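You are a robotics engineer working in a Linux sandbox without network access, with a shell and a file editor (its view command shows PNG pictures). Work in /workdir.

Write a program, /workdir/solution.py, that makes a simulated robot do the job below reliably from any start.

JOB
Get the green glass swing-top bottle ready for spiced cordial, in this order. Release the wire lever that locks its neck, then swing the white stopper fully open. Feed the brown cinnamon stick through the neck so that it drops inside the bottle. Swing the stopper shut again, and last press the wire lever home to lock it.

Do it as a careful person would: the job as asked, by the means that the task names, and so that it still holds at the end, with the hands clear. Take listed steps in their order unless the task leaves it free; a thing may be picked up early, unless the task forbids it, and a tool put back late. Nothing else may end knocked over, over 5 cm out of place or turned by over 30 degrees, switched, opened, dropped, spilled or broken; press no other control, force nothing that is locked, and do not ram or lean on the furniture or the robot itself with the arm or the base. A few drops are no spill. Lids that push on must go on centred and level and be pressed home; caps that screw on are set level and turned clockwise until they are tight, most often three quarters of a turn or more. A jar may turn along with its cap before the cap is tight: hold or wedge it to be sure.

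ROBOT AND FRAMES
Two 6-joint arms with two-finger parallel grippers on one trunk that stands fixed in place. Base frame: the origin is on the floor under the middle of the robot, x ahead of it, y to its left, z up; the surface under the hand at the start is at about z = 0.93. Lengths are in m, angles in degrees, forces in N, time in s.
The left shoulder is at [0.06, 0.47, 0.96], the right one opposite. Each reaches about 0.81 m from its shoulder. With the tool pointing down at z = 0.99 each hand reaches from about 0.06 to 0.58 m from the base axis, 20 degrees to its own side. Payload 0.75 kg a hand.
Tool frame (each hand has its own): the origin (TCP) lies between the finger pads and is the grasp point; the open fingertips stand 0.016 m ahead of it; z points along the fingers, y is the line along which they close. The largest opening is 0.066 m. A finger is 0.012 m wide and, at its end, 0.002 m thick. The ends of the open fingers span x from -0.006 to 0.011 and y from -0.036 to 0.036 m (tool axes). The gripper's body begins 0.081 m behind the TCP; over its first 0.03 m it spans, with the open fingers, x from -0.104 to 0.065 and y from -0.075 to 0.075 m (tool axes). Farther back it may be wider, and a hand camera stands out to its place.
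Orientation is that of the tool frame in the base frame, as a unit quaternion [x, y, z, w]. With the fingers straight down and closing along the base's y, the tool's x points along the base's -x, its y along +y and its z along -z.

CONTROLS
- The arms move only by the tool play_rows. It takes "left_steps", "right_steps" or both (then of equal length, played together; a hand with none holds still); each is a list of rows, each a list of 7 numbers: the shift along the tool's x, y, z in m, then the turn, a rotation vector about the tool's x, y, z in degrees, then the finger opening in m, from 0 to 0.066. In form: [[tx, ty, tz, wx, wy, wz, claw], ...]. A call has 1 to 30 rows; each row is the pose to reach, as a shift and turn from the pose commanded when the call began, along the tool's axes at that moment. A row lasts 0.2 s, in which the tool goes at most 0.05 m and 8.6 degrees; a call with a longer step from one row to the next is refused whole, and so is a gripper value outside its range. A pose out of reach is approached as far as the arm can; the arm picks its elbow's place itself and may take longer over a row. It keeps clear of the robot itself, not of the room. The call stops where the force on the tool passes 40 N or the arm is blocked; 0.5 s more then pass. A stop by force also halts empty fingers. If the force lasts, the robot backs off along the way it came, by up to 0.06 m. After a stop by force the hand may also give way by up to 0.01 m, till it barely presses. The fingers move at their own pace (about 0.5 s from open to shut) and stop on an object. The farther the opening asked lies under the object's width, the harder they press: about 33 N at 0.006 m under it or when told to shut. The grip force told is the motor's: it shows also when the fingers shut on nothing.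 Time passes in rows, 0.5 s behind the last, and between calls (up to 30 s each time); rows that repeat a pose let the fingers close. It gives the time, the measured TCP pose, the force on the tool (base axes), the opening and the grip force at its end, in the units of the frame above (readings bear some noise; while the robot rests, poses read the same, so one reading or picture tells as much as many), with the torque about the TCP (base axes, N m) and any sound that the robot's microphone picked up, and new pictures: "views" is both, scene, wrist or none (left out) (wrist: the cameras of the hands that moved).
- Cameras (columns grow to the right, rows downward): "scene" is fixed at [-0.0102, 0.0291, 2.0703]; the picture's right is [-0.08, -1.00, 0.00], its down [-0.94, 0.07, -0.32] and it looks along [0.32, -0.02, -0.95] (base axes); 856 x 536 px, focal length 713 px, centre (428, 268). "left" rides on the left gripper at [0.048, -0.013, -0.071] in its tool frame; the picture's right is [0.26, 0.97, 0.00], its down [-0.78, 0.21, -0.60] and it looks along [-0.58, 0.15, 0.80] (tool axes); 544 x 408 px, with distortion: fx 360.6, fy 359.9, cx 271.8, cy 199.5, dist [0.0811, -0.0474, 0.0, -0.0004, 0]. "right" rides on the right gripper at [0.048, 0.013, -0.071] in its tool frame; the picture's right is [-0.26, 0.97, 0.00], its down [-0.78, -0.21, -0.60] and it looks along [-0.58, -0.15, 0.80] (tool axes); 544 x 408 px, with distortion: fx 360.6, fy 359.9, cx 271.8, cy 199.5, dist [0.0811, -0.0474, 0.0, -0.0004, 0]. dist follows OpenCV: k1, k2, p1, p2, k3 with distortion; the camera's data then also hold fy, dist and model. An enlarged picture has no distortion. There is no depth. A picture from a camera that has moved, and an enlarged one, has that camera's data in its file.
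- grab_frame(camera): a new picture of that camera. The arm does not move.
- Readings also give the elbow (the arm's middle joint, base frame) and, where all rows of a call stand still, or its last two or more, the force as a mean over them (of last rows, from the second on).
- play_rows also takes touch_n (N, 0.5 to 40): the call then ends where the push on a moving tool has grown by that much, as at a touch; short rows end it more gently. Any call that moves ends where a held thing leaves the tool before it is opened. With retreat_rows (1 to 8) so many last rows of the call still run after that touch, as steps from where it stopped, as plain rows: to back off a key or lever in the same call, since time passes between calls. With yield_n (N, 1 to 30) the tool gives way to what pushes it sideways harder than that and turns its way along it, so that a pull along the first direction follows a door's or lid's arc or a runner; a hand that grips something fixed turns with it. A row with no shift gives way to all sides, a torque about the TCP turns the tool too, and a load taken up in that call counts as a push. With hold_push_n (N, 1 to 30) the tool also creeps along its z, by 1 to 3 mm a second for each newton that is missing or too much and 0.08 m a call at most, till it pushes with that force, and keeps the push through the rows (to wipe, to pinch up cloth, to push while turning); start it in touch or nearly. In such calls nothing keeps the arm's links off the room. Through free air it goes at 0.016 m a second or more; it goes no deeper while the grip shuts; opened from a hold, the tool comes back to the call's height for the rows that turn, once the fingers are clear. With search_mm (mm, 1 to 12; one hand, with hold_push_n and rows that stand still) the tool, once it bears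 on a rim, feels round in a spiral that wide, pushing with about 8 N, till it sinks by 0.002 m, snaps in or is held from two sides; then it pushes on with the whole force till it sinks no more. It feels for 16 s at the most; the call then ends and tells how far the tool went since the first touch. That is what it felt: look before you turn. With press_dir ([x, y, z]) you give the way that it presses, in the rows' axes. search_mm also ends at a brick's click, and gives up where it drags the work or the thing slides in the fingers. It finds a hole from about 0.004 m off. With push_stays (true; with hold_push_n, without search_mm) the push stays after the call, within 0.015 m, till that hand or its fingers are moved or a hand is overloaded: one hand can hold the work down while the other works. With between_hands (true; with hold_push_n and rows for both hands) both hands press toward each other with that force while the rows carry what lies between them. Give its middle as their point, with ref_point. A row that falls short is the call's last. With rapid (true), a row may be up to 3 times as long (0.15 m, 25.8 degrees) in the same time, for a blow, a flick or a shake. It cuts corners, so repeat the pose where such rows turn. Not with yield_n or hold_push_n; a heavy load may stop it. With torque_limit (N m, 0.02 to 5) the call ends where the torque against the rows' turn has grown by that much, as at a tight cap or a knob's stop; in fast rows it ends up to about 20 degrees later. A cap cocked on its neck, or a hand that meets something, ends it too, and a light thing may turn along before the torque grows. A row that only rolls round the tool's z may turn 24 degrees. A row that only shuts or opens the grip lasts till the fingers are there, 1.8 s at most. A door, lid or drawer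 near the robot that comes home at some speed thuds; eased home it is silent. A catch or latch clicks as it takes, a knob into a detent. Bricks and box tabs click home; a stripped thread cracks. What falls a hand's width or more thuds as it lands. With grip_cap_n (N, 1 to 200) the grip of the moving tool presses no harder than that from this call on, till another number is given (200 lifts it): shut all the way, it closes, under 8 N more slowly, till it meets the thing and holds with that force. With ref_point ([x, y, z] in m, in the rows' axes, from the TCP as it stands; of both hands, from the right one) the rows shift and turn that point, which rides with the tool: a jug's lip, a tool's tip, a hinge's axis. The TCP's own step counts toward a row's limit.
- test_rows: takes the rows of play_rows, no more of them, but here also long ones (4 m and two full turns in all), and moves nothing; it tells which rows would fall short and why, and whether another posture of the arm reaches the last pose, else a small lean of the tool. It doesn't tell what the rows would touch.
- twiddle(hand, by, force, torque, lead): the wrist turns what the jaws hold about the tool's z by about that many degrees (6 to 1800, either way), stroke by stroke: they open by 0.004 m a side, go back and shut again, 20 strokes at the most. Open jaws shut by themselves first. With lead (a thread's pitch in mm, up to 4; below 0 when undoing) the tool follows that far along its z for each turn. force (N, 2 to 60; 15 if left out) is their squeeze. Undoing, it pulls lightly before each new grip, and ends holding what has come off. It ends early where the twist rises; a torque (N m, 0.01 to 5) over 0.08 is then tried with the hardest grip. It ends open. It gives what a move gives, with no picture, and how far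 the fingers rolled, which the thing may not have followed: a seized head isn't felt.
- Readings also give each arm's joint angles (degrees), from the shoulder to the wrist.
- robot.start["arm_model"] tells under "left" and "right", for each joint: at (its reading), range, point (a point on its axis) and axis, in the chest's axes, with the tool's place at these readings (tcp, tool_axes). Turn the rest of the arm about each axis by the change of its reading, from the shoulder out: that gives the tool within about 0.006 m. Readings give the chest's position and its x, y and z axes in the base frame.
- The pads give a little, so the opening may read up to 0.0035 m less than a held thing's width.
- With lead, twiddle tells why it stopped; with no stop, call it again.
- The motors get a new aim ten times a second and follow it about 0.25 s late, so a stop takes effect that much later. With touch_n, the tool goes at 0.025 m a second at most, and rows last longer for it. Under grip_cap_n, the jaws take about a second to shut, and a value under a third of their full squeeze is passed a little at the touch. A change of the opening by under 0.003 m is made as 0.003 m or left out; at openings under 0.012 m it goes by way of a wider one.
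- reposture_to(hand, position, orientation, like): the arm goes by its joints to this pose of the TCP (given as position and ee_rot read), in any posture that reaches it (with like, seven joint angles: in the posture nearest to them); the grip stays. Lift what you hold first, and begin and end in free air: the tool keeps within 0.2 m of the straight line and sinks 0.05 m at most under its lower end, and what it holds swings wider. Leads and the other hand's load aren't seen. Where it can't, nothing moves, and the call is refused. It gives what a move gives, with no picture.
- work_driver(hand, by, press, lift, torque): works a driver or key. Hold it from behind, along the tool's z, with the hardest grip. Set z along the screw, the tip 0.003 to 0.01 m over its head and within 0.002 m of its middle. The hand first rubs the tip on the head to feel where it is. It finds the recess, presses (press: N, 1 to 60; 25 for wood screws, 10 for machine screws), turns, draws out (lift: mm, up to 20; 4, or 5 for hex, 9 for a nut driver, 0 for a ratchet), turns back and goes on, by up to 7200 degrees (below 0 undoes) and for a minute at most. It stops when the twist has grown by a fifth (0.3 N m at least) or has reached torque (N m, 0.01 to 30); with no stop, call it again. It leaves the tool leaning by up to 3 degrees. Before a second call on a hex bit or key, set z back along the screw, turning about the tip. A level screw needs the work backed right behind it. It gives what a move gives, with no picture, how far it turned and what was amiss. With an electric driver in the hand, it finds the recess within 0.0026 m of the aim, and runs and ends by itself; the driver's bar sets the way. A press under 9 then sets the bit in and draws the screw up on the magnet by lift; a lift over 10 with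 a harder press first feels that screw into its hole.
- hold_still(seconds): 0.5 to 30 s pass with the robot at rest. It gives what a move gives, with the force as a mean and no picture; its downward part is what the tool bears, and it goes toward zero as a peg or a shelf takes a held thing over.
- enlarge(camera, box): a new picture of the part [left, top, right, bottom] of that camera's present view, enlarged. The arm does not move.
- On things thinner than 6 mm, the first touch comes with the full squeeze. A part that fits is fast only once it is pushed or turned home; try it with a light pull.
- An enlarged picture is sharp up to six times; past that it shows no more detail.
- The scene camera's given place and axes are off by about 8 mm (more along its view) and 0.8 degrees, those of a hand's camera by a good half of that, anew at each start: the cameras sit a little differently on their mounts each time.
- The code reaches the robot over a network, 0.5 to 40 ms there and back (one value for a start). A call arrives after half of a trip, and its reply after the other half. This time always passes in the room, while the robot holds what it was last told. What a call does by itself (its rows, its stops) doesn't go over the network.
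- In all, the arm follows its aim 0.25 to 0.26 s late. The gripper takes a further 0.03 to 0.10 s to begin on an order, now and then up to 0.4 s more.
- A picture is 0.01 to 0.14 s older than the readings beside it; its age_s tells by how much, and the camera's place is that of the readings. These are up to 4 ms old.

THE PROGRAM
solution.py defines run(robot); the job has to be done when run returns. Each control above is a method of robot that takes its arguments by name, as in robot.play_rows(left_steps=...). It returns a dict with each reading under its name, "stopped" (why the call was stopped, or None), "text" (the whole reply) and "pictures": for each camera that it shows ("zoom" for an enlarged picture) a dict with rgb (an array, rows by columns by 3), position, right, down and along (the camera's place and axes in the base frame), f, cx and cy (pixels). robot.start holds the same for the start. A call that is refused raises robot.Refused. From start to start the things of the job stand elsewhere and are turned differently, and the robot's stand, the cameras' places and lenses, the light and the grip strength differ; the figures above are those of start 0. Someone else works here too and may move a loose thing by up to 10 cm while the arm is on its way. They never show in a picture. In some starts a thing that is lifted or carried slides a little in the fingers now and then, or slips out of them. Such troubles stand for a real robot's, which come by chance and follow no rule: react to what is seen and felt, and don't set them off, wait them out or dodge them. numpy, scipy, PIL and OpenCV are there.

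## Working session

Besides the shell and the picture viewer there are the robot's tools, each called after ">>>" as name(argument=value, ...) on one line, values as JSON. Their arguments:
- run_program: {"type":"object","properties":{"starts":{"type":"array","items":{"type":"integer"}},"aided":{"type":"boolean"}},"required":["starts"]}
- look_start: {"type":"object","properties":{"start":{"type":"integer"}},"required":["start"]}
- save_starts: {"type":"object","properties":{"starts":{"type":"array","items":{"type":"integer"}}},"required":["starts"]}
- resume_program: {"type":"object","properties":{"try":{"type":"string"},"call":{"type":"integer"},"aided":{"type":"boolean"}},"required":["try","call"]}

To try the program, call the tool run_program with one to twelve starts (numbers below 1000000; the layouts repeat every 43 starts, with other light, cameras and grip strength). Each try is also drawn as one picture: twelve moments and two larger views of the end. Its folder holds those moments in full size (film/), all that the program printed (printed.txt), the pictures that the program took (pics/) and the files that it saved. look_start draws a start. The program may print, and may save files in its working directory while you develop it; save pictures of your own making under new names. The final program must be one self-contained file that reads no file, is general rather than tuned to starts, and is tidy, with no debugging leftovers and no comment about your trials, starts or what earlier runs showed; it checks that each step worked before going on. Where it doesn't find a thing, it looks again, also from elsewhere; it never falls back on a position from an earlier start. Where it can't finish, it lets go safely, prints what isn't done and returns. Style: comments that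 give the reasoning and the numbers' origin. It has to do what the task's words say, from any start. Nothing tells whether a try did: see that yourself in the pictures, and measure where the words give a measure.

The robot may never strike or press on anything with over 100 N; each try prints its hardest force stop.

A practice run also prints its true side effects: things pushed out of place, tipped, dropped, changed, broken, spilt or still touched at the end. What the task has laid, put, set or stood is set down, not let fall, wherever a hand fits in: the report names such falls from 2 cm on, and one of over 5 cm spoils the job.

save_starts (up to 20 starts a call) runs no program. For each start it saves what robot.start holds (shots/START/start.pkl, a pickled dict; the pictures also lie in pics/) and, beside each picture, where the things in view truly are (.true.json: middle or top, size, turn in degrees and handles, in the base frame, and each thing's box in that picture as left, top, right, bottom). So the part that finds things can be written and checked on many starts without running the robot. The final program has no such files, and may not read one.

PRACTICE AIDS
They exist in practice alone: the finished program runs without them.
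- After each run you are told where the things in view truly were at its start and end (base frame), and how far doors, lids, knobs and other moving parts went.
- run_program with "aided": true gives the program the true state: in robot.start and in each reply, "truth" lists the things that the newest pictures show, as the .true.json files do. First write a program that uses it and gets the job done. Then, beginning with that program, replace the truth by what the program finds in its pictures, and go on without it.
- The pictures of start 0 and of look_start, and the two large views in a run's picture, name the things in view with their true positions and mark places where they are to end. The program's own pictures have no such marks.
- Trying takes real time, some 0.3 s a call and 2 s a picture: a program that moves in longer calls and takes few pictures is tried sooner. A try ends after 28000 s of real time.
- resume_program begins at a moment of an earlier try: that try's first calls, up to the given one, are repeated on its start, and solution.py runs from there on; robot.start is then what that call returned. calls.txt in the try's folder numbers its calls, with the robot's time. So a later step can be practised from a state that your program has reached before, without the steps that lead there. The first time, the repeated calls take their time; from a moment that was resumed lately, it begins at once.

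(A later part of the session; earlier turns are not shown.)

```bash
cd /workdir && cat src/5_poses.py
```

```text
# ---------------------------------------------------------------- where the hands go

# The body (68 mm) is wider than the jaws, so the bottle is held by its shoulder, below the lever.
HOLD_DEPTH, HOLD_POINT, HOLD_GAP = 65 * MM, np.array([2.8, 0.0, 4.0]) * MM, 53 * MM
# The shoulder's width grows by so much for each millimetre down: if the bottle slides, the jaws' gap tells.
TAPER = 0.63
# Where it is narrower than this, a finger may be under the lever.
LEAST_HOLD_GAP = 44 * MM
# Headings of the fingers, counted from the lever's side. The two hands come from opposite sides: the
# stopper is taken along its hinge; the lever and the mouth from a little more in front, clear of the glass.
HOLD_SIDE, STOPPER_SIDE, FEED_SIDE, LEVER_SIDE = -45.0, 90.0, 125.0, 125.0
# The lever is worked with one corner of the lower finger, jaws open so that the camera sees past them.
FINGER_CORNER = np.array([-2.2, 33.0, 16.0]) * MM
# Its way (x, z in the bottle's axes): in between the glass and the lever's bar, then up just inside the
# bar's arc (which ends at z = -6), and on past that by the centimetre that the arm trails under its drag.
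LEVER_LIFT = np.array([[21.5, -47], [22, -41], [24.5, -36], [27, -28], [28, -18], [28, 6]]) * MM
# Where the axis of a stick that was picked off the counter passes between the pads.
PINCH = np.array([2.8, 0.0, 13.0]) * MM
# A hand's camera looks across the fingers; drawn back, the hand keeps its aim in view by shifting so much along x.
SIGHT_SLOPE = 0.4
# Where both arms reach the bottle best, if the counter's edge and the stick allow it.
BEST_PLACE = np.array([0.40, 0.02, MOUTH_Z])
# What is set down keeps this far from the edge: its own half, and what the camera and the arm may be off.
EDGE_MARGIN = 0.065
# A way to get at the stick; led is the stick (or where one would lie between the fingers) with its leading end ahead.
Pick = collections.namedtuple("Pick", "cost led tilt lean how")


def stand_places(edge):
    """The places to choose from for the bottle, best first."""
    nearest = max(edge + EDGE_MARGIN, BEST_PLACE[0] - 0.02)
    places = [np.array([x, y, MOUTH_Z]) for x in np.arange(nearest, 0.53, 0.02) for y in np.arange(-0.08, 0.17, 0.02)]
    return sorted(places, key=lambda place: flat_distance(place, BEST_PLACE))


def hold_pose(hand, origin, azimuth, back=0.0):
    """Level fingers round the bottle's shoulder, or drawn back and a little up from there."""
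    R = tool_axes(azimuth, 0)
    return hand.pose_for(origin - UP * (HOLD_DEPTH - 0.2 * back) - R[:, 2] * back, R, HOLD_POINT)


def hold_range(hand, origin):
    """The least and greatest heading in which the hand can lift a bottle there, keeping to its own side."""
    for reach in np.arange(LADEN_REACH, FULL_REACH, 0.0125):
        headings = [a for a in np.arange(-20.0, 101.0, 2.5) * hand.inward
                    if all(hand.posture(hold_pose(hand, origin, a, back), WRIST_UP, reach) is not None for back in (0, 0.07))]
        if headings:
            return np.array([min(headings), max(headings)])
    return None


def hold_standoff(hand, origin):
    """From where to come at a bottle: straight from the shoulder if it can be, and from far enough
    to clear it even if it has been moved by 10 cm."""
    straight = heading(origin - hand.shoulder)
    for back, swivel in itertools.product((0.16, 0.12, 0.08), (0, 10, 20, 30, 40)):
        pose = hold_pose(hand, origin, straight - swivel * hand.inward, back)
        q = hand.posture(pose, WRIST_UP, FULL_REACH)
        if q is not None and q[5] < -10:
            return pose
    raise Trouble("the bottle is out of reach")


def standoff(hand, pose, back):
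    """Where to look from, so far back from pose(bottle, back); farther round the bottle if that is out of reach."""
    for swivel in (0, -10, 10, -20, 20, -30):
        p, R = pose(hand.bottle.moved(spin=turn(UP, swivel)), back)
        # Within 2 cm of the aim there is no room for the shift.
        p = p + R[:, 0] * SIGHT_SLOPE * (back - 0.02)
        q = hand.posture((p, R), WRIST_UP, FULL_REACH - 0.01)
        if q is not None and hand.allows(q, 5):
            return p, R
    raise Trouble("the bottle's neck is out of reach")


def lever_pose(hand, bottle, x, z, back=0.0):
    R = bottle.axes @ tool_axes(LEVER_SIDE, 0, -90)
    return hand.pose_for(bottle.at([x, -2 * MM, z]) - R[:, 2] * back, R, FINGER_CORNER)


def press_pose(hand, bottle, angle, down=0.0, back=0.0):
    """The finger's underside on the lever's bar: its corner 5 mm inside it, its top face 8 mm above."""
    x, _, z = swung(LEVER_WIRE[2], LEVER_HINGE, angle)
    return lever_pose(hand, bottle, x - 5 * MM, z + 8 * MM - down, back)


def stopper_pose(hand, bottle, angle, side=STOPPER_SIDE, back=0.0):
    """The fingertips on the cap's front and back, between the legs of its bail and 6 mm past its middle."""
    R = bottle.axes @ turn(HINGE_AXIS, angle) @ tool_axes(side, 0)
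    return hand.pose_for(bottle.at(swung(UP * 8 * MM, STOPPER_HINGE, angle)) + R[:, 2] * (6 * MM - back), R)


def stopper_side(hand, bottle):
    """Along the hinge, or as little aside from it as lets the wrist roll the stopper open short of its own stop."""
    for side in STOPPER_SIDE - np.array([0, 6, 12, 18]):
        q = hand.posture(stopper_pose(hand, bottle, STOPPER_OPEN + 5, side), WRIST_UP, FULL_REACH)
        if q is not None and hand.allows(q, 8):
            return side
    return STOPPER_SIDE


def pinch_offset(tilt):
    """How far from its middle the stick is pinched, toward the end that goes in first.

    That leaves 29 mm standing out, as much as the camera sees; or more, if the tilt
    means that the fingers will point upward and so have their thick part near the lip."""
    return (6 + 0.25 * tilt) * MM


def pick_pose(hand, stick, tilt, lean, up=0.0):
    """The fingertips on the counter astride the stick, the camera on the side of its leading end.

    The hand tilts along the stick and leans across it; raised, it also draws back to keep it in view."""
    ahead = level(stick.facing)
    R = turn(ahead, lean) @ tool_axes(stick.facing + 180, 90 + tilt)
    spot, away = stick.origin + ahead * pinch_offset(tilt) - UP * STICK_HALF[2], R @ [SIGHT_SLOPE, 0, -1]
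    return hand.pose_for(spot + away * up / away[2], R)


def as_picked(tilt):
    """The stick in the tool's axes, as pick_pose means to get it."""
    axes = tool_axes(180, 90 + tilt).T
    return HeldStick(PINCH - axes[:, 0] * pinch_offset(tilt), axes)


def stick_out(held):
    return float((held.origin - PINCH) @ held.axes[:, 0] + STICK_HALF[0])


def feed_pose(hand, bottle, held, side, height, back=0.0, aside=0.0):
    """The held stick upright on the neck's axis with the pinch at that height, or back and aside from there."""
    R = tool_axes(side, 0)
    R = bottle.axes @ onto(R @ held.axes[:, 0], -UP) @ R
    pinch = held.at([STICK_HALF[0] - stick_out(held), 0, 0])
    return hand.pose_for(bottle.at(UP * height) - R[:, 2] * back - R[:, 1] * aside, R, pinch)


def feed_side(hand, bottle, held):
    """The side from which the hand gets over the mouth without its wrist going straight; None if none."""
    for side in np.arange(FEED_SIDE, 80, -10):
        postures = [hand.posture(feed_pose(hand, bottle, held, side, 0.035, back), WRIST_DOWN, reach)
                    for back, reach in ((0.0, FULL_REACH - 0.01), (0.16, EASY_REACH))]
        if all(q is not None and q[5] > 20 for q in postures):
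            return side
    return None


def work_facing(left, right, place):
    """How to turn a bottle at that place for the work; None if the arms can't do it all there.

    Turned too far one way, the lever is out of reach; the other way, the wrist cannot roll the stopper open.
    The right hand is midway with its fingers some 42 degrees inward at the lever. The bottle may end 8 off."""
    for inward in (42, 38, 34, 30):
        facing = heading(place - right.shoulder) + inward - LEVER_SIDE
        less, more = (Bottle(place, turn(UP, facing + error)) for error in (-8, 8))
        poses = [press_pose(right, more, 70), stopper_pose(right, less, 0), stopper_pose(right, less, 135)]
        if (all(right.posture(pose, WRIST_UP, EASY_REACH + 0.015) is not None for pose in poses)
                and left.posture(hold_pose(left, place, facing + HOLD_SIDE), WRIST_UP) is not None):
            return facing
    return None


# The fingers and the gripper's body as boxes in the tool's axes, from the robot's description.
HAND_BOXES = np.array([[[-0.03, -0.05, -0.08], [0.03, 0.05, 0.016]], [[-0.104, -0.075, -0.24], [0.065, 0.075, -0.08]]])


def clearance(right, pose, bottle):
    """How far the right hand and forearm at pose keep from the bottle and the left hand that holds it."""
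    # Balls: up the bottle, round its lever and open stopper, and along the left hand.
    back = -level(bottle.facing + HOLD_SIDE)
    centres = [bottle.origin - UP * z for z in (0.0, 0.06, 0.12, 0.18)]
    centres += [bottle.origin - UP * HOLD_DEPTH + back * d for d in (0.05, 0.12, 0.2)]
    radii = np.array([0.05, 0.045, 0.04, 0.04, 0.06, 0.095, 0.09])
    local = ((centres - pose[0]) @ pose[1])[:, None]
    to_hand = np.linalg.norm(local - np.clip(local, HAND_BOXES[:, 0], HAND_BOXES[:, 1]), axis=-1).min(1) - radii
    # The arm swings in from the right, so the bottle has to be to the left of it or beyond its wrist.
    wrist = right.stretch(pose)
    beyond, beside, _ = (bottle.origin - right.shoulder - wrist) @ turn(UP, heading(wrist))
    return min(to_hand.min(), max(beyond, beside) - 0.1)


def reaches_down(right, led, tilt, lean, reach):
    """The posture for that pick, if the arm has room to come down to it and keeps its wrist bent."""
    q, above = (right.posture(pick_pose(right, led, tilt, lean, up), WRIST_DOWN, most)
                for up, most in ((0.0, reach), (0.07, FULL_REACH)))
    return q if q is not None and above is not None and q[5] > 20 else None


def pick_choices(right, stick):
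    """The ways to take the stick for feeding, best first. Leaning more, the upper finger would miss it."""
    choices = []
    for led in (stick, stick.moved(spin=turn(UP, 180))):
        for tilt, lean in itertools.product(range(-12, 19, 6), range(-12, 13, 6)):
            q = reaches_down(right, led, tilt, lean, EASY_REACH)
            if q is not None:
                # Upright is best; the wrist should also end up near the roll in which it will feed (-100).
                choices.append(Pick((tilt / 12) ** 2 + (lean / 9) ** 2 + ((q[6] + 60) / 150) ** 2, led, tilt, lean, "lift"))
    return sorted(choices, key=lambda pick: pick.cost)


def fetch_choices(right, stick):
    """The ways to draw a far stick nearer, best first: pinched, or raked by open fingers set down behind it.

    Tilted by more than 45 degrees, the camera would meet the counter."""
    choices = []
    for spin in (0, 90, 180, 270):
        turned, how = stick.moved(spin=turn(UP, spin)), "rake" if spin % 180 else "drag"
        if abs(wrap(turned.facing - heading(right.shoulder - stick.origin))) < 55:
            for tilt, lean in itertools.product(range(-45, 1, 5), (0,) if how == "rake" else (-12, 0, 12)):
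                led = turned.moved(-turned.axes[:, 0] * (pinch_offset(tilt) + 0.025)) if how == "rake" else turned
                for strain, reach in enumerate((EASY_REACH, EASY_REACH + 0.015, FULL_REACH)):
                    if reaches_down(right, led, tilt, lean, reach) is not None:
                        choices.append(Pick(4 * strain + (tilt / 25) ** 2 + (lean / 9) ** 2, led, tilt, lean, how))
    return sorted(choices, key=lambda pick: pick.cost)


def stick_choices(right, stick):
    return pick_choices(right, stick) or fetch_choices(right, stick)


def best_pick(right, choices, bottle, margin):
    """The first choice that keeps clear of the bottle and from which the stick can be fed."""
    for pick in choices:
        if (all(clearance(right, pick_pose(right, *pick[1:4], up), bottle) > margin for up in (0.0, 0.07))
                and (pick.how != "lift" or feed_side(right, bottle, as_picked(pick.tilt)) is not None)):
            return pick
    return None


def work_stand(left, right, stick, places):
    """Where and how the bottle should stand for the work, leaving room to pick up the stick."""
    choices = stick_choices(right, stick)
    for margin in (0.05, 0.03):
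        least, stand = np.inf, None
        for place in places:
            cost = flat_distance(place, BEST_PLACE) / 0.04
            facing = work_facing(left, right, place) if cost < least else None
            if facing is not None:
                bottle = Bottle(place, turn(UP, facing))
                pick = best_pick(right, choices, bottle, margin)
                if pick is not None and cost + pick.cost < least:
                    least, stand = cost + pick.cost, bottle
        if stand is not None:
            return stand
    raise Trouble("the stick lies where the right hand cannot get at it")
```

```bash
cd /workdir && cat src/2_bottle.py src/3_search.py
```

```text
# ---------------------------------------------------------------- models

# The bottle, measured in enlarged pictures from several sides. Its origin is the middle of the seated
# gasket; x points to the lever's side and z up. Profiles are (radius, height).
MOUTH_Z = COUNTER_Z + 0.2065
GLASS_PROFILE = np.array([[14.0, -2.0], [13.2, -24.0], [33.6, -89.2], [33.6, -150.0]]) * MM
CAP_PROFILE = np.array([[11.9, 0.8], [11.1, 11.2], [10.3, 12.8], [8.4, 14.2], [3.0, 15.4]]) * MM
GASKET_RADIUS, GASKET_HALF, WIRE_HALF = 12.2 * MM, 0.7 * MM, 0.8 * MM
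LEVER_WIRE = np.array([[1.0, 15.9, -17.3], [14.4, 15.1, -26.5], [27.0, 6.7, -40.9],
                       [27.0, -6.7, -40.9], [14.4, -15.1, -26.5], [1.0, -15.9, -17.3]]) * MM
BAIL_WIRE = np.array([[-12.0, 17.2, -17.2], [0.0, 16.8, 9.7], [0.0, -16.8, 9.7], [-12.0, -17.2, -17.2]]) * MM
LEVER_HINGE, STOPPER_HINGE = np.array([0.0, 0.0, -17.0]) * MM, np.array([-17.0, 0.0, -2.5]) * MM
HINGE_AXIS = np.array([0.0, -1.0, 0.0])
LEVER_OPEN, STOPPER_OPEN = 60.0, 130.0
# The stick is a bar with rounded edges; x runs along it and z is up as it lies.
STICK_HALF, STICK_ROUNDING = np.array([35.0, 4.5, 4.0]) * MM, 2.6 * MM
STICK_END = STICK_HALF * [1, 0, 0]


def swung(points, hinge, angle):
    """Points of the lever or the stopper (bottle's axes) once it has opened by angle."""
    return (np.asarray(points) - hinge) @ turn(HINGE_AXIS, angle).T + hinge


def silhouette(points, eye, spacing):
    """The outline of a convex body's points as seen from eye, clockwise in the picture."""
    flat = unit(points - eye) @ circle(unit(points.mean(0) - eye), 4)[:2].T
    hull = points[cv2.convexHull(flat.astype(np.float32), returnPoints=False)[:, 0]]
    return along(np.vstack([hull, hull[:1]]), spacing)


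class Thing:
    """A pose, the angles of its hinges, and how well it fitted a picture (0 to 1).

    A kind of thing gives features(view), an image of several channels, and outlines(view): for each of
    its parts the points that should show, the features wanted there, and the hinge they ride on."""

    hinges = ()
    # Under this much outline (about so many millimetres) a fit means little, and its score is marked down.
    least_outline = 120.0

    def __init__(self, origin, axes, angles=(0.0, 0.0)):
        self.origin, self.axes, self.angles = origin, axes, np.array(angles[:len(self.hinges)], float)
        self.score = 0.0

    @property
    def facing(self):
        return heading(self.axes[:, 0])

    def at(self, point):
        return self.origin + np.asarray(point) @ self.axes.T

    def moved(self, shift=0.0, spin=np.eye(3), about=None):
        about = self.origin if about is None else about
        return type(self)(about + spin @ (self.origin - about) + shift, spin @ self.axes, self.angles)

    def in_picture(self, view, points, runs):
        """The points that show; at each the edge to expect, the way inward, and how much of it shows."""
        uv = view.project(self.at(points))
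        keep = view.shows(uv)
        run = (view.project(self.at(points + runs * MM)) - uv)[keep] / view.scale(self.origin)
        length = np.linalg.norm(run, axis=1, keepdims=True) + 1e-6
        x, y = (run / length).T
        return points[keep], np.stack([y * y - x * x, -2 * x * y], 1), np.stack([-y, x], 1), np.minimum(length, 1)


class Stick(Thing):
    corners = np.stack(np.meshgrid(*[[-1, 1]] * 3), -1).reshape(-1, 3) * (STICK_HALF - STICK_ROUNDING)
    # How far a guess may be out: in its lean in the picture, and in its turns about its own axes.
    lean, turns = 5.0, (3.0, 2.0, 4.0)

    def features(self, view):
        """Edges next to something red, and the way in which the picture gets redder.

        Shadows and fingers have edges too, but no colour."""
        rgb, px = blur(view.rgb, 0.7), view.scale(self.origin)
        red = np.maximum(redness(rgb), 0)
        near_red = np.minimum(cv2.dilate(blur(red, 1.0), np.ones((2 * int(1.5 * px) + 1,) * 2)) / 0.25, 1)
        slope = np.stack(gradient(blur(red, 0.4 * px + 0.5)), -1)
        slope /= np.linalg.norm(slope, axis=-1, keepdims=True) + 0.02 / px
        return np.dstack([edges(rgb) * near_red[..., None], slope]) * view.clear[..., None]

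    def outlines(self, view):
        eye = (view.position - self.origin) @ self.axes
        skin = np.vstack([c + STICK_ROUNDING * circle(unit(c - eye), 16) for c in self.corners])
        points, edge, inward, share = self.in_picture(view, *silhouette(skin, eye, MM))
        return [(points, np.hstack([edge, inward]) * share, None)]


class HeldStick(Stick):
    """Between the flat pads it is free only to swing about y, and it may be seen end on."""

    lean, turns, least_outline = 0.0, (1.0, 3.0, 0.4), 80.0


class Bottle(Thing):
    hinges = (LEVER_HINGE, STOPPER_HINGE)

    @property
    def lever(self):
        return self.angles[0]

    @property
    def stopper(self):
        return self.angles[1]

    def features(self, view):
        """Edges, and what is redder than its surroundings."""
        rgb = blur(view.rgb, 0.7)
        red = np.clip((redness(rgb) - 0.15) / 0.3, 0, 1)
        return np.dstack([edges(rgb), red - blur(red, 3 * view.scale(self.origin))]) * view.clear[..., None]

    def outlines(self, view):
        eye = (view.position - self.origin) @ self.axes
        eye_on_cap = swung(eye, STOPPER_HINGE, -self.stopper)
        parts = []

        def add(points, runs, hinge, edge_weight, red_weight=0.0):
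            points, edge, _, share = self.in_picture(view, points, runs)
            parts.append((points, np.hstack([edge * edge_weight * share, red_weight * share]), hinge))

        for (points, runs), hinge in ((glass_outline(eye, self.stopper > 60), None),
                                      (wire_outline(swung(LEVER_WIRE, LEVER_HINGE, self.lever), eye), 0),
                                      (wire_outline(swung(BAIL_WIRE, STOPPER_HINGE, self.stopper), eye), 1)):
            free = ~behind_cap(swung(points, STOPPER_HINGE, -self.stopper), eye_on_cap)
            add(points[free], runs[free], hinge, 1.0)
        # The white cap and the red of its gasket are the surest marks, so they weigh more.
        for (points, runs), weights in zip(stopper_outlines(eye_on_cap), ((1.5, 0.0), (1.0, 0.0), (0.0, 1.5))):
            add(swung(points, STOPPER_HINGE, self.stopper), swung(runs, 0, self.stopper), 1, *weights)
        return [part for part in parts if len(part[0])]


def behind_cap(points, eye):
    """Which points the cap hides from eye (the cap's axes)."""
    path = points[:, None] + unit(eye - points)[:, None] * np.arange(0, 70, 2)[:, None] * MM
    inside = flat_distance(path, 0) < CAP_PROFILE[0, 0]
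    return (inside & (path[..., 2] > -MM) & (path[..., 2] < CAP_PROFILE[-2, 1])).any(1)


def stopper_outlines(eye):
    """From eye (the cap's axes): the cap's silhouette above the gasket, the gasket's rims, and its red band."""
    out = circle(UP, 56)
    points, runs = silhouette(np.vstack([out * r + UP * z for r, z in CAP_PROFILE]), eye, 1.2 * MM)
    on_gasket = points + (eye - points) * (points[:, 2] / (points[:, 2] - eye[2]))[:, None]
    keep = (points[:, 2] > 2 * MM) & ((eye[2] > 0) | (flat_distance(on_gasket, 0) > GASKET_RADIUS + 0.5 * MM))
    rim, round_rim = out * GASKET_RADIUS, np.cross(UP, out)
    lower, upper, near = rim - UP * GASKET_HALF, rim + UP * GASKET_HALF, ((eye - rim) * out).sum(1) > 0
    low, high = near | (eye[2] < 0), near | (~behind_cap(upper, eye) & (eye[2] > 0))
    red = np.where(near[:, None], rim, upper) - out * 0.3 * MM
    return ((points[keep], runs[keep]),
            (np.vstack([lower[low], upper[high]]), np.vstack([round_rim[low], round_rim[high]])),
            (red[high], round_rim[high]))


def glass_outline(eye, is_open):
    """The sides of neck, shoulder and body that have a silhouette from eye, and the lip of the open mouth."""
    out = circle(UP, 44 * is_open)
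    lines = [(out * GLASS_PROFILE[0, 0] + UP * GLASS_PROFILE[0, 1], np.cross(UP, out))]
    for (r0, z0), (r1, z1) in zip(GLASS_PROFILE, GLASS_PROFILE[1:]):
        cosine = (r0 + (r1 - r0) * (eye[2] - z0) / (z1 - z0)) / flat_distance(eye, 0)
        for side in (-1, 1) if abs(cosine) < 0.9 else ():
            out = level(heading(eye) + side * np.degrees(np.arccos(cosine)))
            lines.append(along([out * r0 + UP * z0, out * r1 + UP * z1], 2 * MM))
    return tuple(np.vstack(v) for v in zip(*lines))


def wire_outline(corners, eye):
    """Both edges of a wire, where it is not seen end on."""
    points, runs = along(corners, 2 * MM)
    side = np.cross(runs, unit(points - eye))
    keep = np.linalg.norm(side, axis=1) > 0.3
    side = unit(side[keep]) * WIRE_HALF
    return np.vstack([points[keep] + side, points[keep] - side]), np.vstack([runs[keep]] * 2)


# ---------------------------------------------------------------- fitting

def scores(view, field, thing, parts, origins, axes, swings):
    """How well the thing's outlines lie on the picture in each of many nearby poses."""
    total = np.zeros(len(origins))
    for points, wanted, hinge in parts:
        pivot = np.zeros(3) if hinge is None else thing.hinges[hinge]
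        spin = axes if hinge is None else axes @ turn(HINGE_AXIS, swings[:, hinge])
        uv = view.project((origins + axes @ pivot)[:, None] + (points - pivot) @ spin.transpose(0, 2, 1))
        total += look_up(field, uv).reshape(len(origins), -1) @ wanted.ravel() if len(points) else 0.0
    return total


def refine(view, field, first, shifts, turns, swings=()):
    """Cross-entropy search for the best pose, on less and less blurred features.

    How far it may be from the first: shifts (three vectors), turns about its own axes, swings of its hinges."""
    rng, count = np.random.default_rng(0), 6 + len(swings)
    mean, cover, thing = np.zeros(count), np.eye(count), first

    def poses(x):
        axes = first.axes @ Rotation.from_rotvec(x[:, 3:6] * turns, degrees=True).as_matrix()
        return first.origin + x[:, :3] @ shifts, axes, first.angles + x[:, 6:] * swings

    for width, rounds in ((0.8, 5), (0.4, 5), (0.2, 7)):
        blurred, parts = blur(field, max(width * view.scale(first.origin), 0.6)), thing.outlines(view)
        for _ in range(rounds):
            x = mean + rng.standard_normal((300, count)) @ np.linalg.cholesky(cover + 0.02 ** 2 * np.eye(count)).T
            origins, axes, angles = poses(x)
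            score = scores(view, blurred, thing, parts, origins, axes, angles - thing.angles) - 0.5 * (x ** 2).sum(1)
            best = x[np.argsort(-score)[:30]]
            cover = 0.35 * cover + 0.65 * (best - mean).T @ (best - mean) / len(best)
            mean = best.mean(0)
        thing = type(first)(*(v[0] for v in poses(mean[None])))
    thing.score = rate(view, blurred, thing)
    return thing


def rate(view, field, thing):
    parts = thing.outlines(view)
    most = sum(np.linalg.norm(half, axis=1).sum() for _, wanted, _ in parts for half in np.hsplit(wanted, [2]))
    score = scores(view, field, thing, parts, thing.origin[None], thing.axes[None], np.zeros((1, 2)))[0]
    return score / max(most, thing.least_outline)


def sight_shifts(view, point, across, deep):
    """Two shifts across the line of sight and one along it."""
    sight = unit(point - view.position)
    return np.vstack([circle(sight, 4)[:2] * across, sight * deep])


def scan(view, field, guess, reach, lean):
    """Slide the outlines over the picture at several distances and leans; gives the best few poses."""
    px, middle, sight = view.scale(guess.origin), view.project(guess.origin), guess.origin - view.position
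    # At 1.3 pixels a millimetre, with a margin: the thing's origin may lie outside the picture.
    shrink, half, margin = min(1.0, 1.3 / px), 90, 40
    small = blur(cv2.resize(field, None, fx=shrink, fy=shrink, interpolation=cv2.INTER_AREA), 0.8)
    small = np.pad(small, [(margin, margin)] * 2 + [(0, 0)])
    at = (np.stack(np.indices(small.shape[:2])[::-1], -1) - margin + 0.5) / shrink - 0.5
    parts = guess.outlines(view.boundless())
    points, wanted = (np.vstack([part[k] for part in parts]) for k in (0, 1))
    near = np.linalg.norm(points, axis=1) < 65 * MM
    # Distances go in steps of 5 %, which move the farthest wire by about its own width.
    most = min(0.7 * reach / view.depth(guess.origin), 0.35)
    tried, maps = [], []
    for stretch in np.linspace(-most, most, 2 * int(most / 0.05 + 0.8) + 1) if most > 0.03 else (0.0,):
        for roll in (-lean, 0, lean) if lean > 2.5 else (0,):
            tried.append(guess.moved(sight * stretch, turn(unit(sight), roll)))
            uv = np.round((view.project(tried[-1].at(points[near])) - middle) * shrink + half).astype(int).clip(0, 2 * half)
            stencil = np.zeros((2 * half + 1, 2 * half + 1, field.shape[2]), np.float32)
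            np.add.at(stencil, (uv[:, 1], uv[:, 0]), wanted[near])
            maps.append(sum(cv2.filter2D(small[..., k], -1, stencil[..., k], borderType=cv2.BORDER_CONSTANT)
                            for k in range(field.shape[2])))
    score = np.where(np.linalg.norm(at - middle, axis=-1) < reach / MM * px, np.max(maps, 0), -np.inf)
    found, best = [], score.max()
    while len(found) < 3 and score.max() > max(0.75 * best, 0):
        k = np.unravel_index(score.argmax(), score.shape)
        pose = tried[np.argmax([m[k] for m in maps])]
        found.append(pose.moved(view.position + view.ray(at[k]) * view.depth(pose.origin) - pose.origin))
        found[-1].score = score[k]
        score[np.linalg.norm(at - at[k], axis=-1) < 3 * px] = -np.inf
    return found


def best_fit(fits, guess):
    return max(fits, key=lambda thing: thing.score, default=guess.moved())


def fit_bottle(view, guess, reach, lean, swings, any_facing=False):
    """The best pose within reach (m) of the guess; with any_facing, however the bottle is turned."""
    field = guess.features(view)
    spread = sight_shifts(view, guess.origin, 1.2 * MM, min(0.4 * reach, 5 * MM)), (lean, lean, 3.0), swings
    # Shut, all but the wires is round, so the scan finds the place even where the facing is wrong.
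    spins = range(0, 360, 30) if any_facing and guess.stopper > 30 else [0]
    poses = [pose for spin in spins for pose in scan(view, field, guess.moved(spin=turn(UP, spin)), reach, lean)]
    fits = [refine(view, field, pose, *spread) for pose in sorted(poses, key=lambda pose: -pose.score)[:4]]
    if any_facing and fits:
        bottle, blurred = best_fit(fits, guess), blur(field, 0.8 * view.scale(guess.origin))
        turned = [bottle.moved(spin=turn(bottle.axes[:, 2], angle)) for angle in range(0, 360, 5)]
        score = np.array([rate(view, blurred, pose) for pose in turned])
        score[(score < np.roll(score, 1)) | (score < np.roll(score, -1))] = -np.inf
        fits += [refine(view, field, turned[k], *spread) for k in np.argsort(-score)[:4]]
    return best_fit(fits, guess)


def fit_stick(view, guess, reach):
    """The best pose of the stick within reach (m) of the guess."""
    field, shifts = guess.features(view), sight_shifts(view, guess.origin, 1.5 * MM, 6 * MM)
    poses = scan(view, field, guess, reach, guess.lean)
    return best_fit([refine(view, field, pose, shifts, guess.turns) for pose in poses], guess)


# ---------------------------------------------------------------- searching the counter

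# The counter as far as the hands get over it, as a grid, and the offsets within a patch of that grid.
PLAN_STEP = 2 * MM
PLAN = np.stack(np.meshgrid(np.arange(0.22, 0.80, PLAN_STEP), np.arange(-0.55, 0.42, PLAN_STEP), indexing="ij"), -1)
OFFSETS = (np.stack(np.indices((51, 51)), -1) - 25) * PLAN_STEP


def plan_view(view, z):
    """The picture laid flat on the level z, and where that level shows in it at all."""
    points = np.dstack([PLAN, np.full(PLAN.shape[:2], z)])
    uv = view.project(points)
    return look_up(blur(view.rgb, 0.6), uv), view.shows(uv) & ((points - view.position) @ view.axes[:, 2] > 0.03)


def patch_mean(image, mask):
    return cv2.filter2D(image, -1, (mask / mask.sum()).astype(np.float32), borderType=cv2.BORDER_REPLICATE)


def peaks(score, count):
    """The grid's best places that have any merit, 3 cm apart at least."""
    score, found = score.copy(), []
    while len(found) < count and score.max() > 0:
        found.append(np.unravel_index(score.argmax(), score.shape))
        score[flat_distance(PLAN, PLAN[found[-1]]) < 0.03] = -np.inf
    return found


def counter_edge(view):
    """The x at which the counter begins: toward the robot, the first line across it that has lost the wood's red."""
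    rgb, seen = plan_view(view, COUNTER_Z)
    x, y = PLAN[:, 0, 0], PLAN[0, :, 1]
    red = np.ma.median(np.ma.array(redness(rgb), mask=~seen | (np.abs(y) > 0.2)), 1).filled(0.0)
    # The grain varies it by 0.03; the drawer fronts and the floor are less red by 0.1 and more.
    wood = np.median(red[np.abs(x - 0.47) < 0.03])
    return x[(red < wood - 0.06) & (x < 0.44)].max(initial=x[0])


def bottle_candidates(view):
    """Places where an even white spot of the cap's size is lighter than what lies round it."""
    rgb, seen = plan_view(view, MOUTH_Z + 10 * MM)
    white = np.log(rgb.min(2) + 20)
    radius, angle = flat_distance(OFFSETS, 0), np.arctan2(OFFSETS[..., 1], OFFSETS[..., 0])
    sectors = [np.cos(angle - a) > 0.75 for a in np.arange(6) * np.pi / 3]
    inner = np.sort([patch_mean(white, s & (radius < 9 * MM)) for s in sectors], 0)
    outer = np.sort([patch_mean(white, s & (radius > 15 * MM) & (radius < 21 * MM)) for s in sectors], 0)
    # The hands, the floor and the clutter have white spots too, but not with bare wood all round them.
    wood = patch_mean(np.clip(redness(rgb) / 0.08, 0, 1), (radius > 35 * MM) & (radius < 50 * MM))
    score = (inner[0] - outer[3:].mean(0)) * (0.2 + wood)
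    return [np.r_[PLAN[k], MOUTH_Z] for k in peaks(np.where(seen, score, 0), 6)]


def stick_candidates(view):
    """Places and headings where a bar of the stick's size is redder than both its sides and its ends."""
    rgb, seen = plan_view(view, COUNTER_Z + STICK_HALF[2])
    red, headings, maps = redness(rgb), np.arange(0, 180, 7.5), []
    for azimuth in headings:
        u, v = OFFSETS @ level(azimuth)[:2] / MM, OFFSETS @ level(azimuth + 90)[:2] / MM
        bar = np.min([patch_mean(red, (abs(v) < 3.5) & (abs(u - mid) < 11)) for mid in (-21, 0, 21)], 0)
        sides = np.sort([patch_mean(red, (abs(v - mid) < 2.5) & (abs(u) < 33)) for mid in (-12, 12)], 0)
        ends = np.max([patch_mean(red, (abs(v) < 4) & (abs(u - mid) < 3)) for mid in (-44, 44)], 0)
        # Both sides are the same wood, unlike those of a reddish edge in the clutter.
        maps.append((bar - np.maximum(sides[1], (sides[1] + ends) / 2)) * np.clip(sides[0] / 0.1, 0.3, 1))
    best = headings[np.argmax(maps, 0)]
    return [Stick(np.r_[PLAN[k], COUNTER_Z + STICK_HALF[2]], turn(UP, best[k]))
            for k in peaks(np.where(seen, np.max(maps, 0), 0), 4)]
```

```bash
cd /workdir && cat t14.py; python t14.py 026 | grep start12; cut -c1-200 runs/026_start12/log.txt | grep -v "^#[0-9]* [a-z_]*$" | tail -40; sed -n '/^#23[0-9]/p;/^#24[0-9]/p' runs/026_start12/moves.txt | cut -c1-220
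```

```text
from dbg import *
import re
for run in sorted(glob.glob('runs/%s_start*'%sys.argv[1])):
    it=tape(run[5:]);L=open(run+'/log.txt').read().split('\n')
    M={int(l.split()[0][1:]):l for l in open(run+'/moves.txt')}
    hold=False;o=''
    for n,(name,r) in enumerate(it[1:],1):
        g=r.get('left_finger_gap')
        if g is None or name!='play_rows': continue
        if g<0.06:
            if not hold: z0=r['left_position'][2];o='#%d g%.1f F%.0f:'%(n,g*1e3,r['left_finger_force']);hold=True;cnt=0
            elif n in M and M[n].split()[1]=='l':
                o+=' %.0f/%.0f'%((r['left_position'][2]-z0)*1e3,g*1e3)+('!' if r['stopped'] else '')+('(%s)'%r['heard'] if r.get('heard') else '');cnt+=1
        elif hold:
            hold=False
            if cnt or r['stopped']: print(run[-7:],o,'STOP' if r['stopped'] else '')
start12 #25 g55.0 F33: 9/55 17/55 19/55 20/55 18/55 16/55 10/55 4/55 1/55 1/55 1/55 
start12 #46 g52.0 F33: 2/52 14/52 17/49 22/49 26/49 23/49 13/49 8/49 5/49 5/49 5/49 
start12 #210 g51.7 F34: 3/52 11/52 16/52 19/52 16/52 22/52 9/52 4/52 1/52 0/52 
start12 #235 g55.6 F33: 2/55 22/50(thud) 28/48 28/46 26/45 35/44 27/44 26/44 
#669 v430 d [-26  -6   3] [ 653 -186 1166] tilt [-0.9 -2.8] psi 6 L-0 S1 =0.24 |  S-0 [151 574  38] y-67 t91
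#670 v431 d [ 30  75 -23] [ 690  235 1114] tilt [ 1.5 -1.4] psi 54 L0 S1 =0.21 |  S-0 [151 574  38] y-67 t91
#671 v432 d [-10 -12   2] [ 680  222 1116] tilt [ 3.4 -0.4] psi 31 L-1 S1 =0.24 |  S-0 [151 574  38] y-67 t91
#674 v433 d [-11  25  25] [ 373 -397 1162] tilt [0.8 1. ] psi 125 L-0 S1 =0.23 |  S-0 [151 574  38] y-67 t91
#675 v434 d [  9 -10  25] [ 401 -342 1161] tilt [ 0.5 -1.8] psi 158 L0 S1 =0.11 |  S-0 [151 574  38] y-67 t91
#676 v435 d [  3  10 -17] [ 443 -450 1119] tilt [ 0.4 -4.1] psi -75 L-1 S1 =0.18 |  S-0 [151 574  38] y-67 t91
#677 v436 d [ 16 -21   4] [ 402 -399 1141] tilt [1.6 0.9] psi 169 L-0 S1 =0.26 |  S-0 [151 574  38] y-67 t91
#678 v437 d [  3 -10   1] [ 443 -336 1137] tilt [1.1 2. ] psi 94 L-0 S1 =0.09 |  S-0 [151 574  38] y-67 t91
#679 v438 d [ 36 -21   1] [ 522 -387 1138] tilt [4. 1.] psi -65 L-0 S0 =0.23 |  S-0 [151 574  38] y-67 t91
#683 v439 d [-1 -8 37] [ 397    8 1175] tilt [-2.7  1.7] psi -109 L1 S2 =0.20 |  S-0 [151 574  38] y-67 t91
#684 v440 d [0 0 0] [ 397    9 1175] tilt [-0.4  2.2] psi -109 L-0 S1 =0.26 |  S-0 [151 574  38] y-67 t91
#685 v441 d [  5  -3 -30] [ 397  277 1107] tilt [ 0.1 -1.9] psi 157 L-0 S2 =0.14 |  S-0 [151 574  38] y-67 t91
#686 v442 d [-1  4 15] [ 269  154 1151] tilt [-2.6  0.7] psi -95 L0 S1 =0.11 |  S-0 [151 574  38] y-67 t91
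#687 v443 d [-5 11  4] [ 317  167 1140] tilt [1.  0.2] psi -126 L-0 S1 =0.07 |  S-0 [151 574  38] y-67 t91
#688 v444 d [-16   7  12] [ 410   59 1148] tilt [ 0.9 -0.2] psi -103 L-1 S3 =0.09 |  S-0 [151 574  38] y-67 t91
#689 v445 d [12 -2  0] [ 448  212 1136] tilt [-1.5  0.1] psi -137 L-0 S1 =0.17 |  S-0 [151 574  38] y-67 t91
#690 v446 d [-4 -7 30] [ 300  269 1166] tilt [-0.2 -0.1] psi -122 L0 S1 =0.13 |  S-0 [151 574  38] y-67 t91
#691 v447 d [ 30 -51 -15] [ 550  -31 1122] tilt [ 2.1 -3.1] psi -100 L-0 S1 =0.12 |  S-0 [151 574  38] y-67 t91
#692 v448 d [-11  12   2] [ 538  -19 1124] tilt [0.  1.2] psi -113 L0 S2 =0.14 |  S-0 [151 574  38] y-67 t91
#693 v449 d [-23 -36  60] [ 357  124 1197] tilt [-5.5  3.1] psi -45 L1 S3 =0.19 |  S-0 [151 574  38] y-67 t91
#694 v450 d [ 12 -15  15] [ 369  108 1212] tilt [-1.5  0.5] psi 114 L-2 S3 =0.20 |  S-0 [151 574  38] y-67 t91
#695 v451 d [  5 -46  73] [ 525 -166 1209] tilt [-2.   1.4] psi -179 L-1 S1 =0.25 |  S-0 [151 574  38] y-67 t91
#696 v452 d [ 11 -17   0] [ 537 -183 1210] tilt [-2.3  2.1] psi -98 L0 S1 =0.24 |  S-0 [151 574  38] y-67 t91
#697 v453 d [ 52 -10 -78] [ 572  150 1059] tilt [ 4.2 -1.9] psi -101 L-1 S1 =0.13 |  S-0 [151 574  38] y-67 t91
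#698 v454 d [32  1  0] [ 604  151 1059] tilt [ 0.5 -2.9] psi -95 L-1 S1 =0.11 |  S-0 [151 574  38] y-67 t91
#699 v455 d [ 17   4 -89] [ 677   24 1048] tilt [ 3.3 -3.6] psi -103 L-1 S2 =0.12 |  S-0 [151 574  38] y-67 t91
#700 v456 d [ 12 -15  -3] [ 689    8 1044] tilt [ 1.4 -0.3] psi -98 L2 S1 =0.13 |  S-0 [151 574  38] y-67 t91
#701 v457 d [ 49 -79  12] [ 709 -199 1148] tilt [0.8 0.9] psi -62 L-0 S1 =0.16 |  S-0 [151 574  38] y-67 t91
#702 v458 d [19  5 12] [ 728 -194 1161] tilt [ 2.5 -1.2] psi 131 L1 S1 =0.13 |  S-0 [151 574  38] y-67 t91
#703 v459 d [ 12 -50 -87] [ 672  110 1049] tilt [ 3.9 -1.5] psi -101 L-1 S2 =0.14 |  S-0 [151 574  38] y-67 t91
#704 v460 d [ 35  12 -12] [ 708  122 1038] tilt [5.2 0.8] psi -109 L0 S-0 =0.16 |  S-0 [151 574  38] y-67 t91
#707 v461 d [ 20 -24   1] [ 420  278 1137] tilt [-0.4  2. ] psi 175 L0 S1 =0.07 |  S-0 [151 574  38] y-67 t91
#708 v462 d [ 19  12 -34] [ 459  372 1103] tilt [-1.3 -2.9] psi 6 L1 S0 =0.18 |  S-0 [151 574  38] y-67 t91
#709 v463 d [ 15   0 -10] [ 431  340 1127] tilt [-0.5 -3.2] psi 179 L0 S1 =0.14 |  S-0 [151 574  38] y-67 t91
#710 v464 d [ 15  14 -14] [ 389  332 1123] tilt [ 0.3 -0.5] psi 128 L0 S1 =0.15 |  S-0 [151 574  38] y-67 t91
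#711 v465 d [-10 -11  -2] [ 424  407 1134] tilt [-0.8  0. ] psi 156 L-0 S1 =0.15 |  S-0 [151 574  38] y-67 t91
#712 v466 d [14  6 10] [ 390  380 1147] tilt [-0.6  2.3] psi -128 L0 S2 =0.14 |  S-0 [151 574  38] y-67 t91
#713 TROUBLE find_bottle the bottle was not found
#713 TROUBLE come_near the bottle was not found
#713 TROUBLE put_back the bottle was not found
#231 l p=[0.3948 0.0164 1.0765] e=[-0.  -0.4  1.1] gap=0.0658 q=[ 72.  24.  -0.  92.  78. -66. -61.] sag=[-0.   1.1 -0.   0.2  0.4  0.1 -0. ] {'step': 0.01}
#232 l p=[0.3944 0.0169 1.0743] e=[-0.4  0.1 -1.1] gap=0.0658 q=[ 72.  24.  -0.  92.  78. -66. -61.] sag=[ 0.   1.1 -0.   0.3  0.5  0.1 -0.2] {'step': 0.01}
#233 l p=[0.3945 0.0162 1.0759] e=[-0.3 -0.6  0.5] gap=0.0658 q=[ 72.  24.  -0.  92.  78. -66. -61.] sag=[ 0.1  1.1 -0.   0.2  0.5  0.1 -0. ] {'step': 0.01}
#236 l p=[0.3957 0.0152 1.0782] e=[  1.3  -1.5 -15.1] gap=0.0554 q=[ 72.  24.  -0.  91.  80. -66. -64.] sag=[-0.   1.9 -0.   0.5  0.7  0.2 -0.1] {'step': 0.005}
#237 l p=[0.3941 0.0169 1.0985] e=[-0.3  0.2  4.9] gap=0.0503 q=[ 72.  22.   0.  90.  80. -66. -64.] sag=[ 0.1  1.7 -0.   0.1  0.7 -0.  -0.4] {'step': 0.005}
#238 l p=[0.3916 0.0401 1.1043] e=[-1.8 -0.8  2.6] gap=0.0475 q=[ 66.   9.  -0. 109.  59. -46. -48.] sag=[ 0.1  1.5 -0.   0.3  0.2  0.1  0.2] {'step': 0.012, 'swing': 4}
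#239 l p=[0.3922 0.0652 1.1051] e=[-0.5  0.2 -1.1] gap=0.046 q=[ 54.   2.  -0. 119.  18. -32. -15.] sag=[ 0.1  1.5 -0.   0.4  0.1 -0.1  0.2] {'step': 0.012, 'swing': 4}
#240 l p=[0.3929 0.0891 1.1032] e=[ 0.6  0.3 -5.3] gap=0.0451 q=[ 40.  -0.  -0. 121. -39. -37.  33.] sag=[ 0.2  1.7 -0.   0.6  0.1  0.4 -0.5] {'step': 0.012, 'swing': 4}
#241 l p=[0.3909 0.1133 1.1115] e=[-1.2  1.   1.5] gap=0.0437 q=[ 28.   3.  -0. 116. -70. -58.  55.] sag=[ 0.1  1.3 -0.   0.6 -0.6  0.5 -0.4] {'step': 0.012, 'swing': 4}
#242 l p=[0.3928 0.1142 1.1033] e=[0.7 1.9 3.3] gap=0.0437 q=[ 28.   4.   0. 117. -68. -59.  53.] sag=[ 0.1  1.3 -0.   0.6 -0.6  0.5 -0.4] {'step': 0.004, 'free': False}
#243 l p=[0.3926 0.1144 1.1032] e=[0.5 2.1 8.2] gap=0.0437 q=[ 28.   4.  -0. 117. -67. -60.  52.] sag=[ 0.1  1.3 -0.   0.6 -0.6  0.5 -0.4] {'step': 0.004, 'free': False}
#247 l p=[0.3905 0.1264 1.1101] e=[-0.3  0.6 -2.9] gap=0.0655 q=[ 26.   2.   0. 118. -70. -60.  55.] sag=[-0.   1.  -0.   0.3 -0.3  0.4  0.1] {'step': 0.012}
#248 l p=[0.3915 0.211  1.2525] e=[-3.1 -0.4  2.4] gap=0.0655 q=[ 20. -21.  -0. 113. -88. -41.  87.] sag=[-0.   0.8 -0.   0.2 -0.6  0.   0.4] {'step': 0.04, 'swing': 8.0}
```

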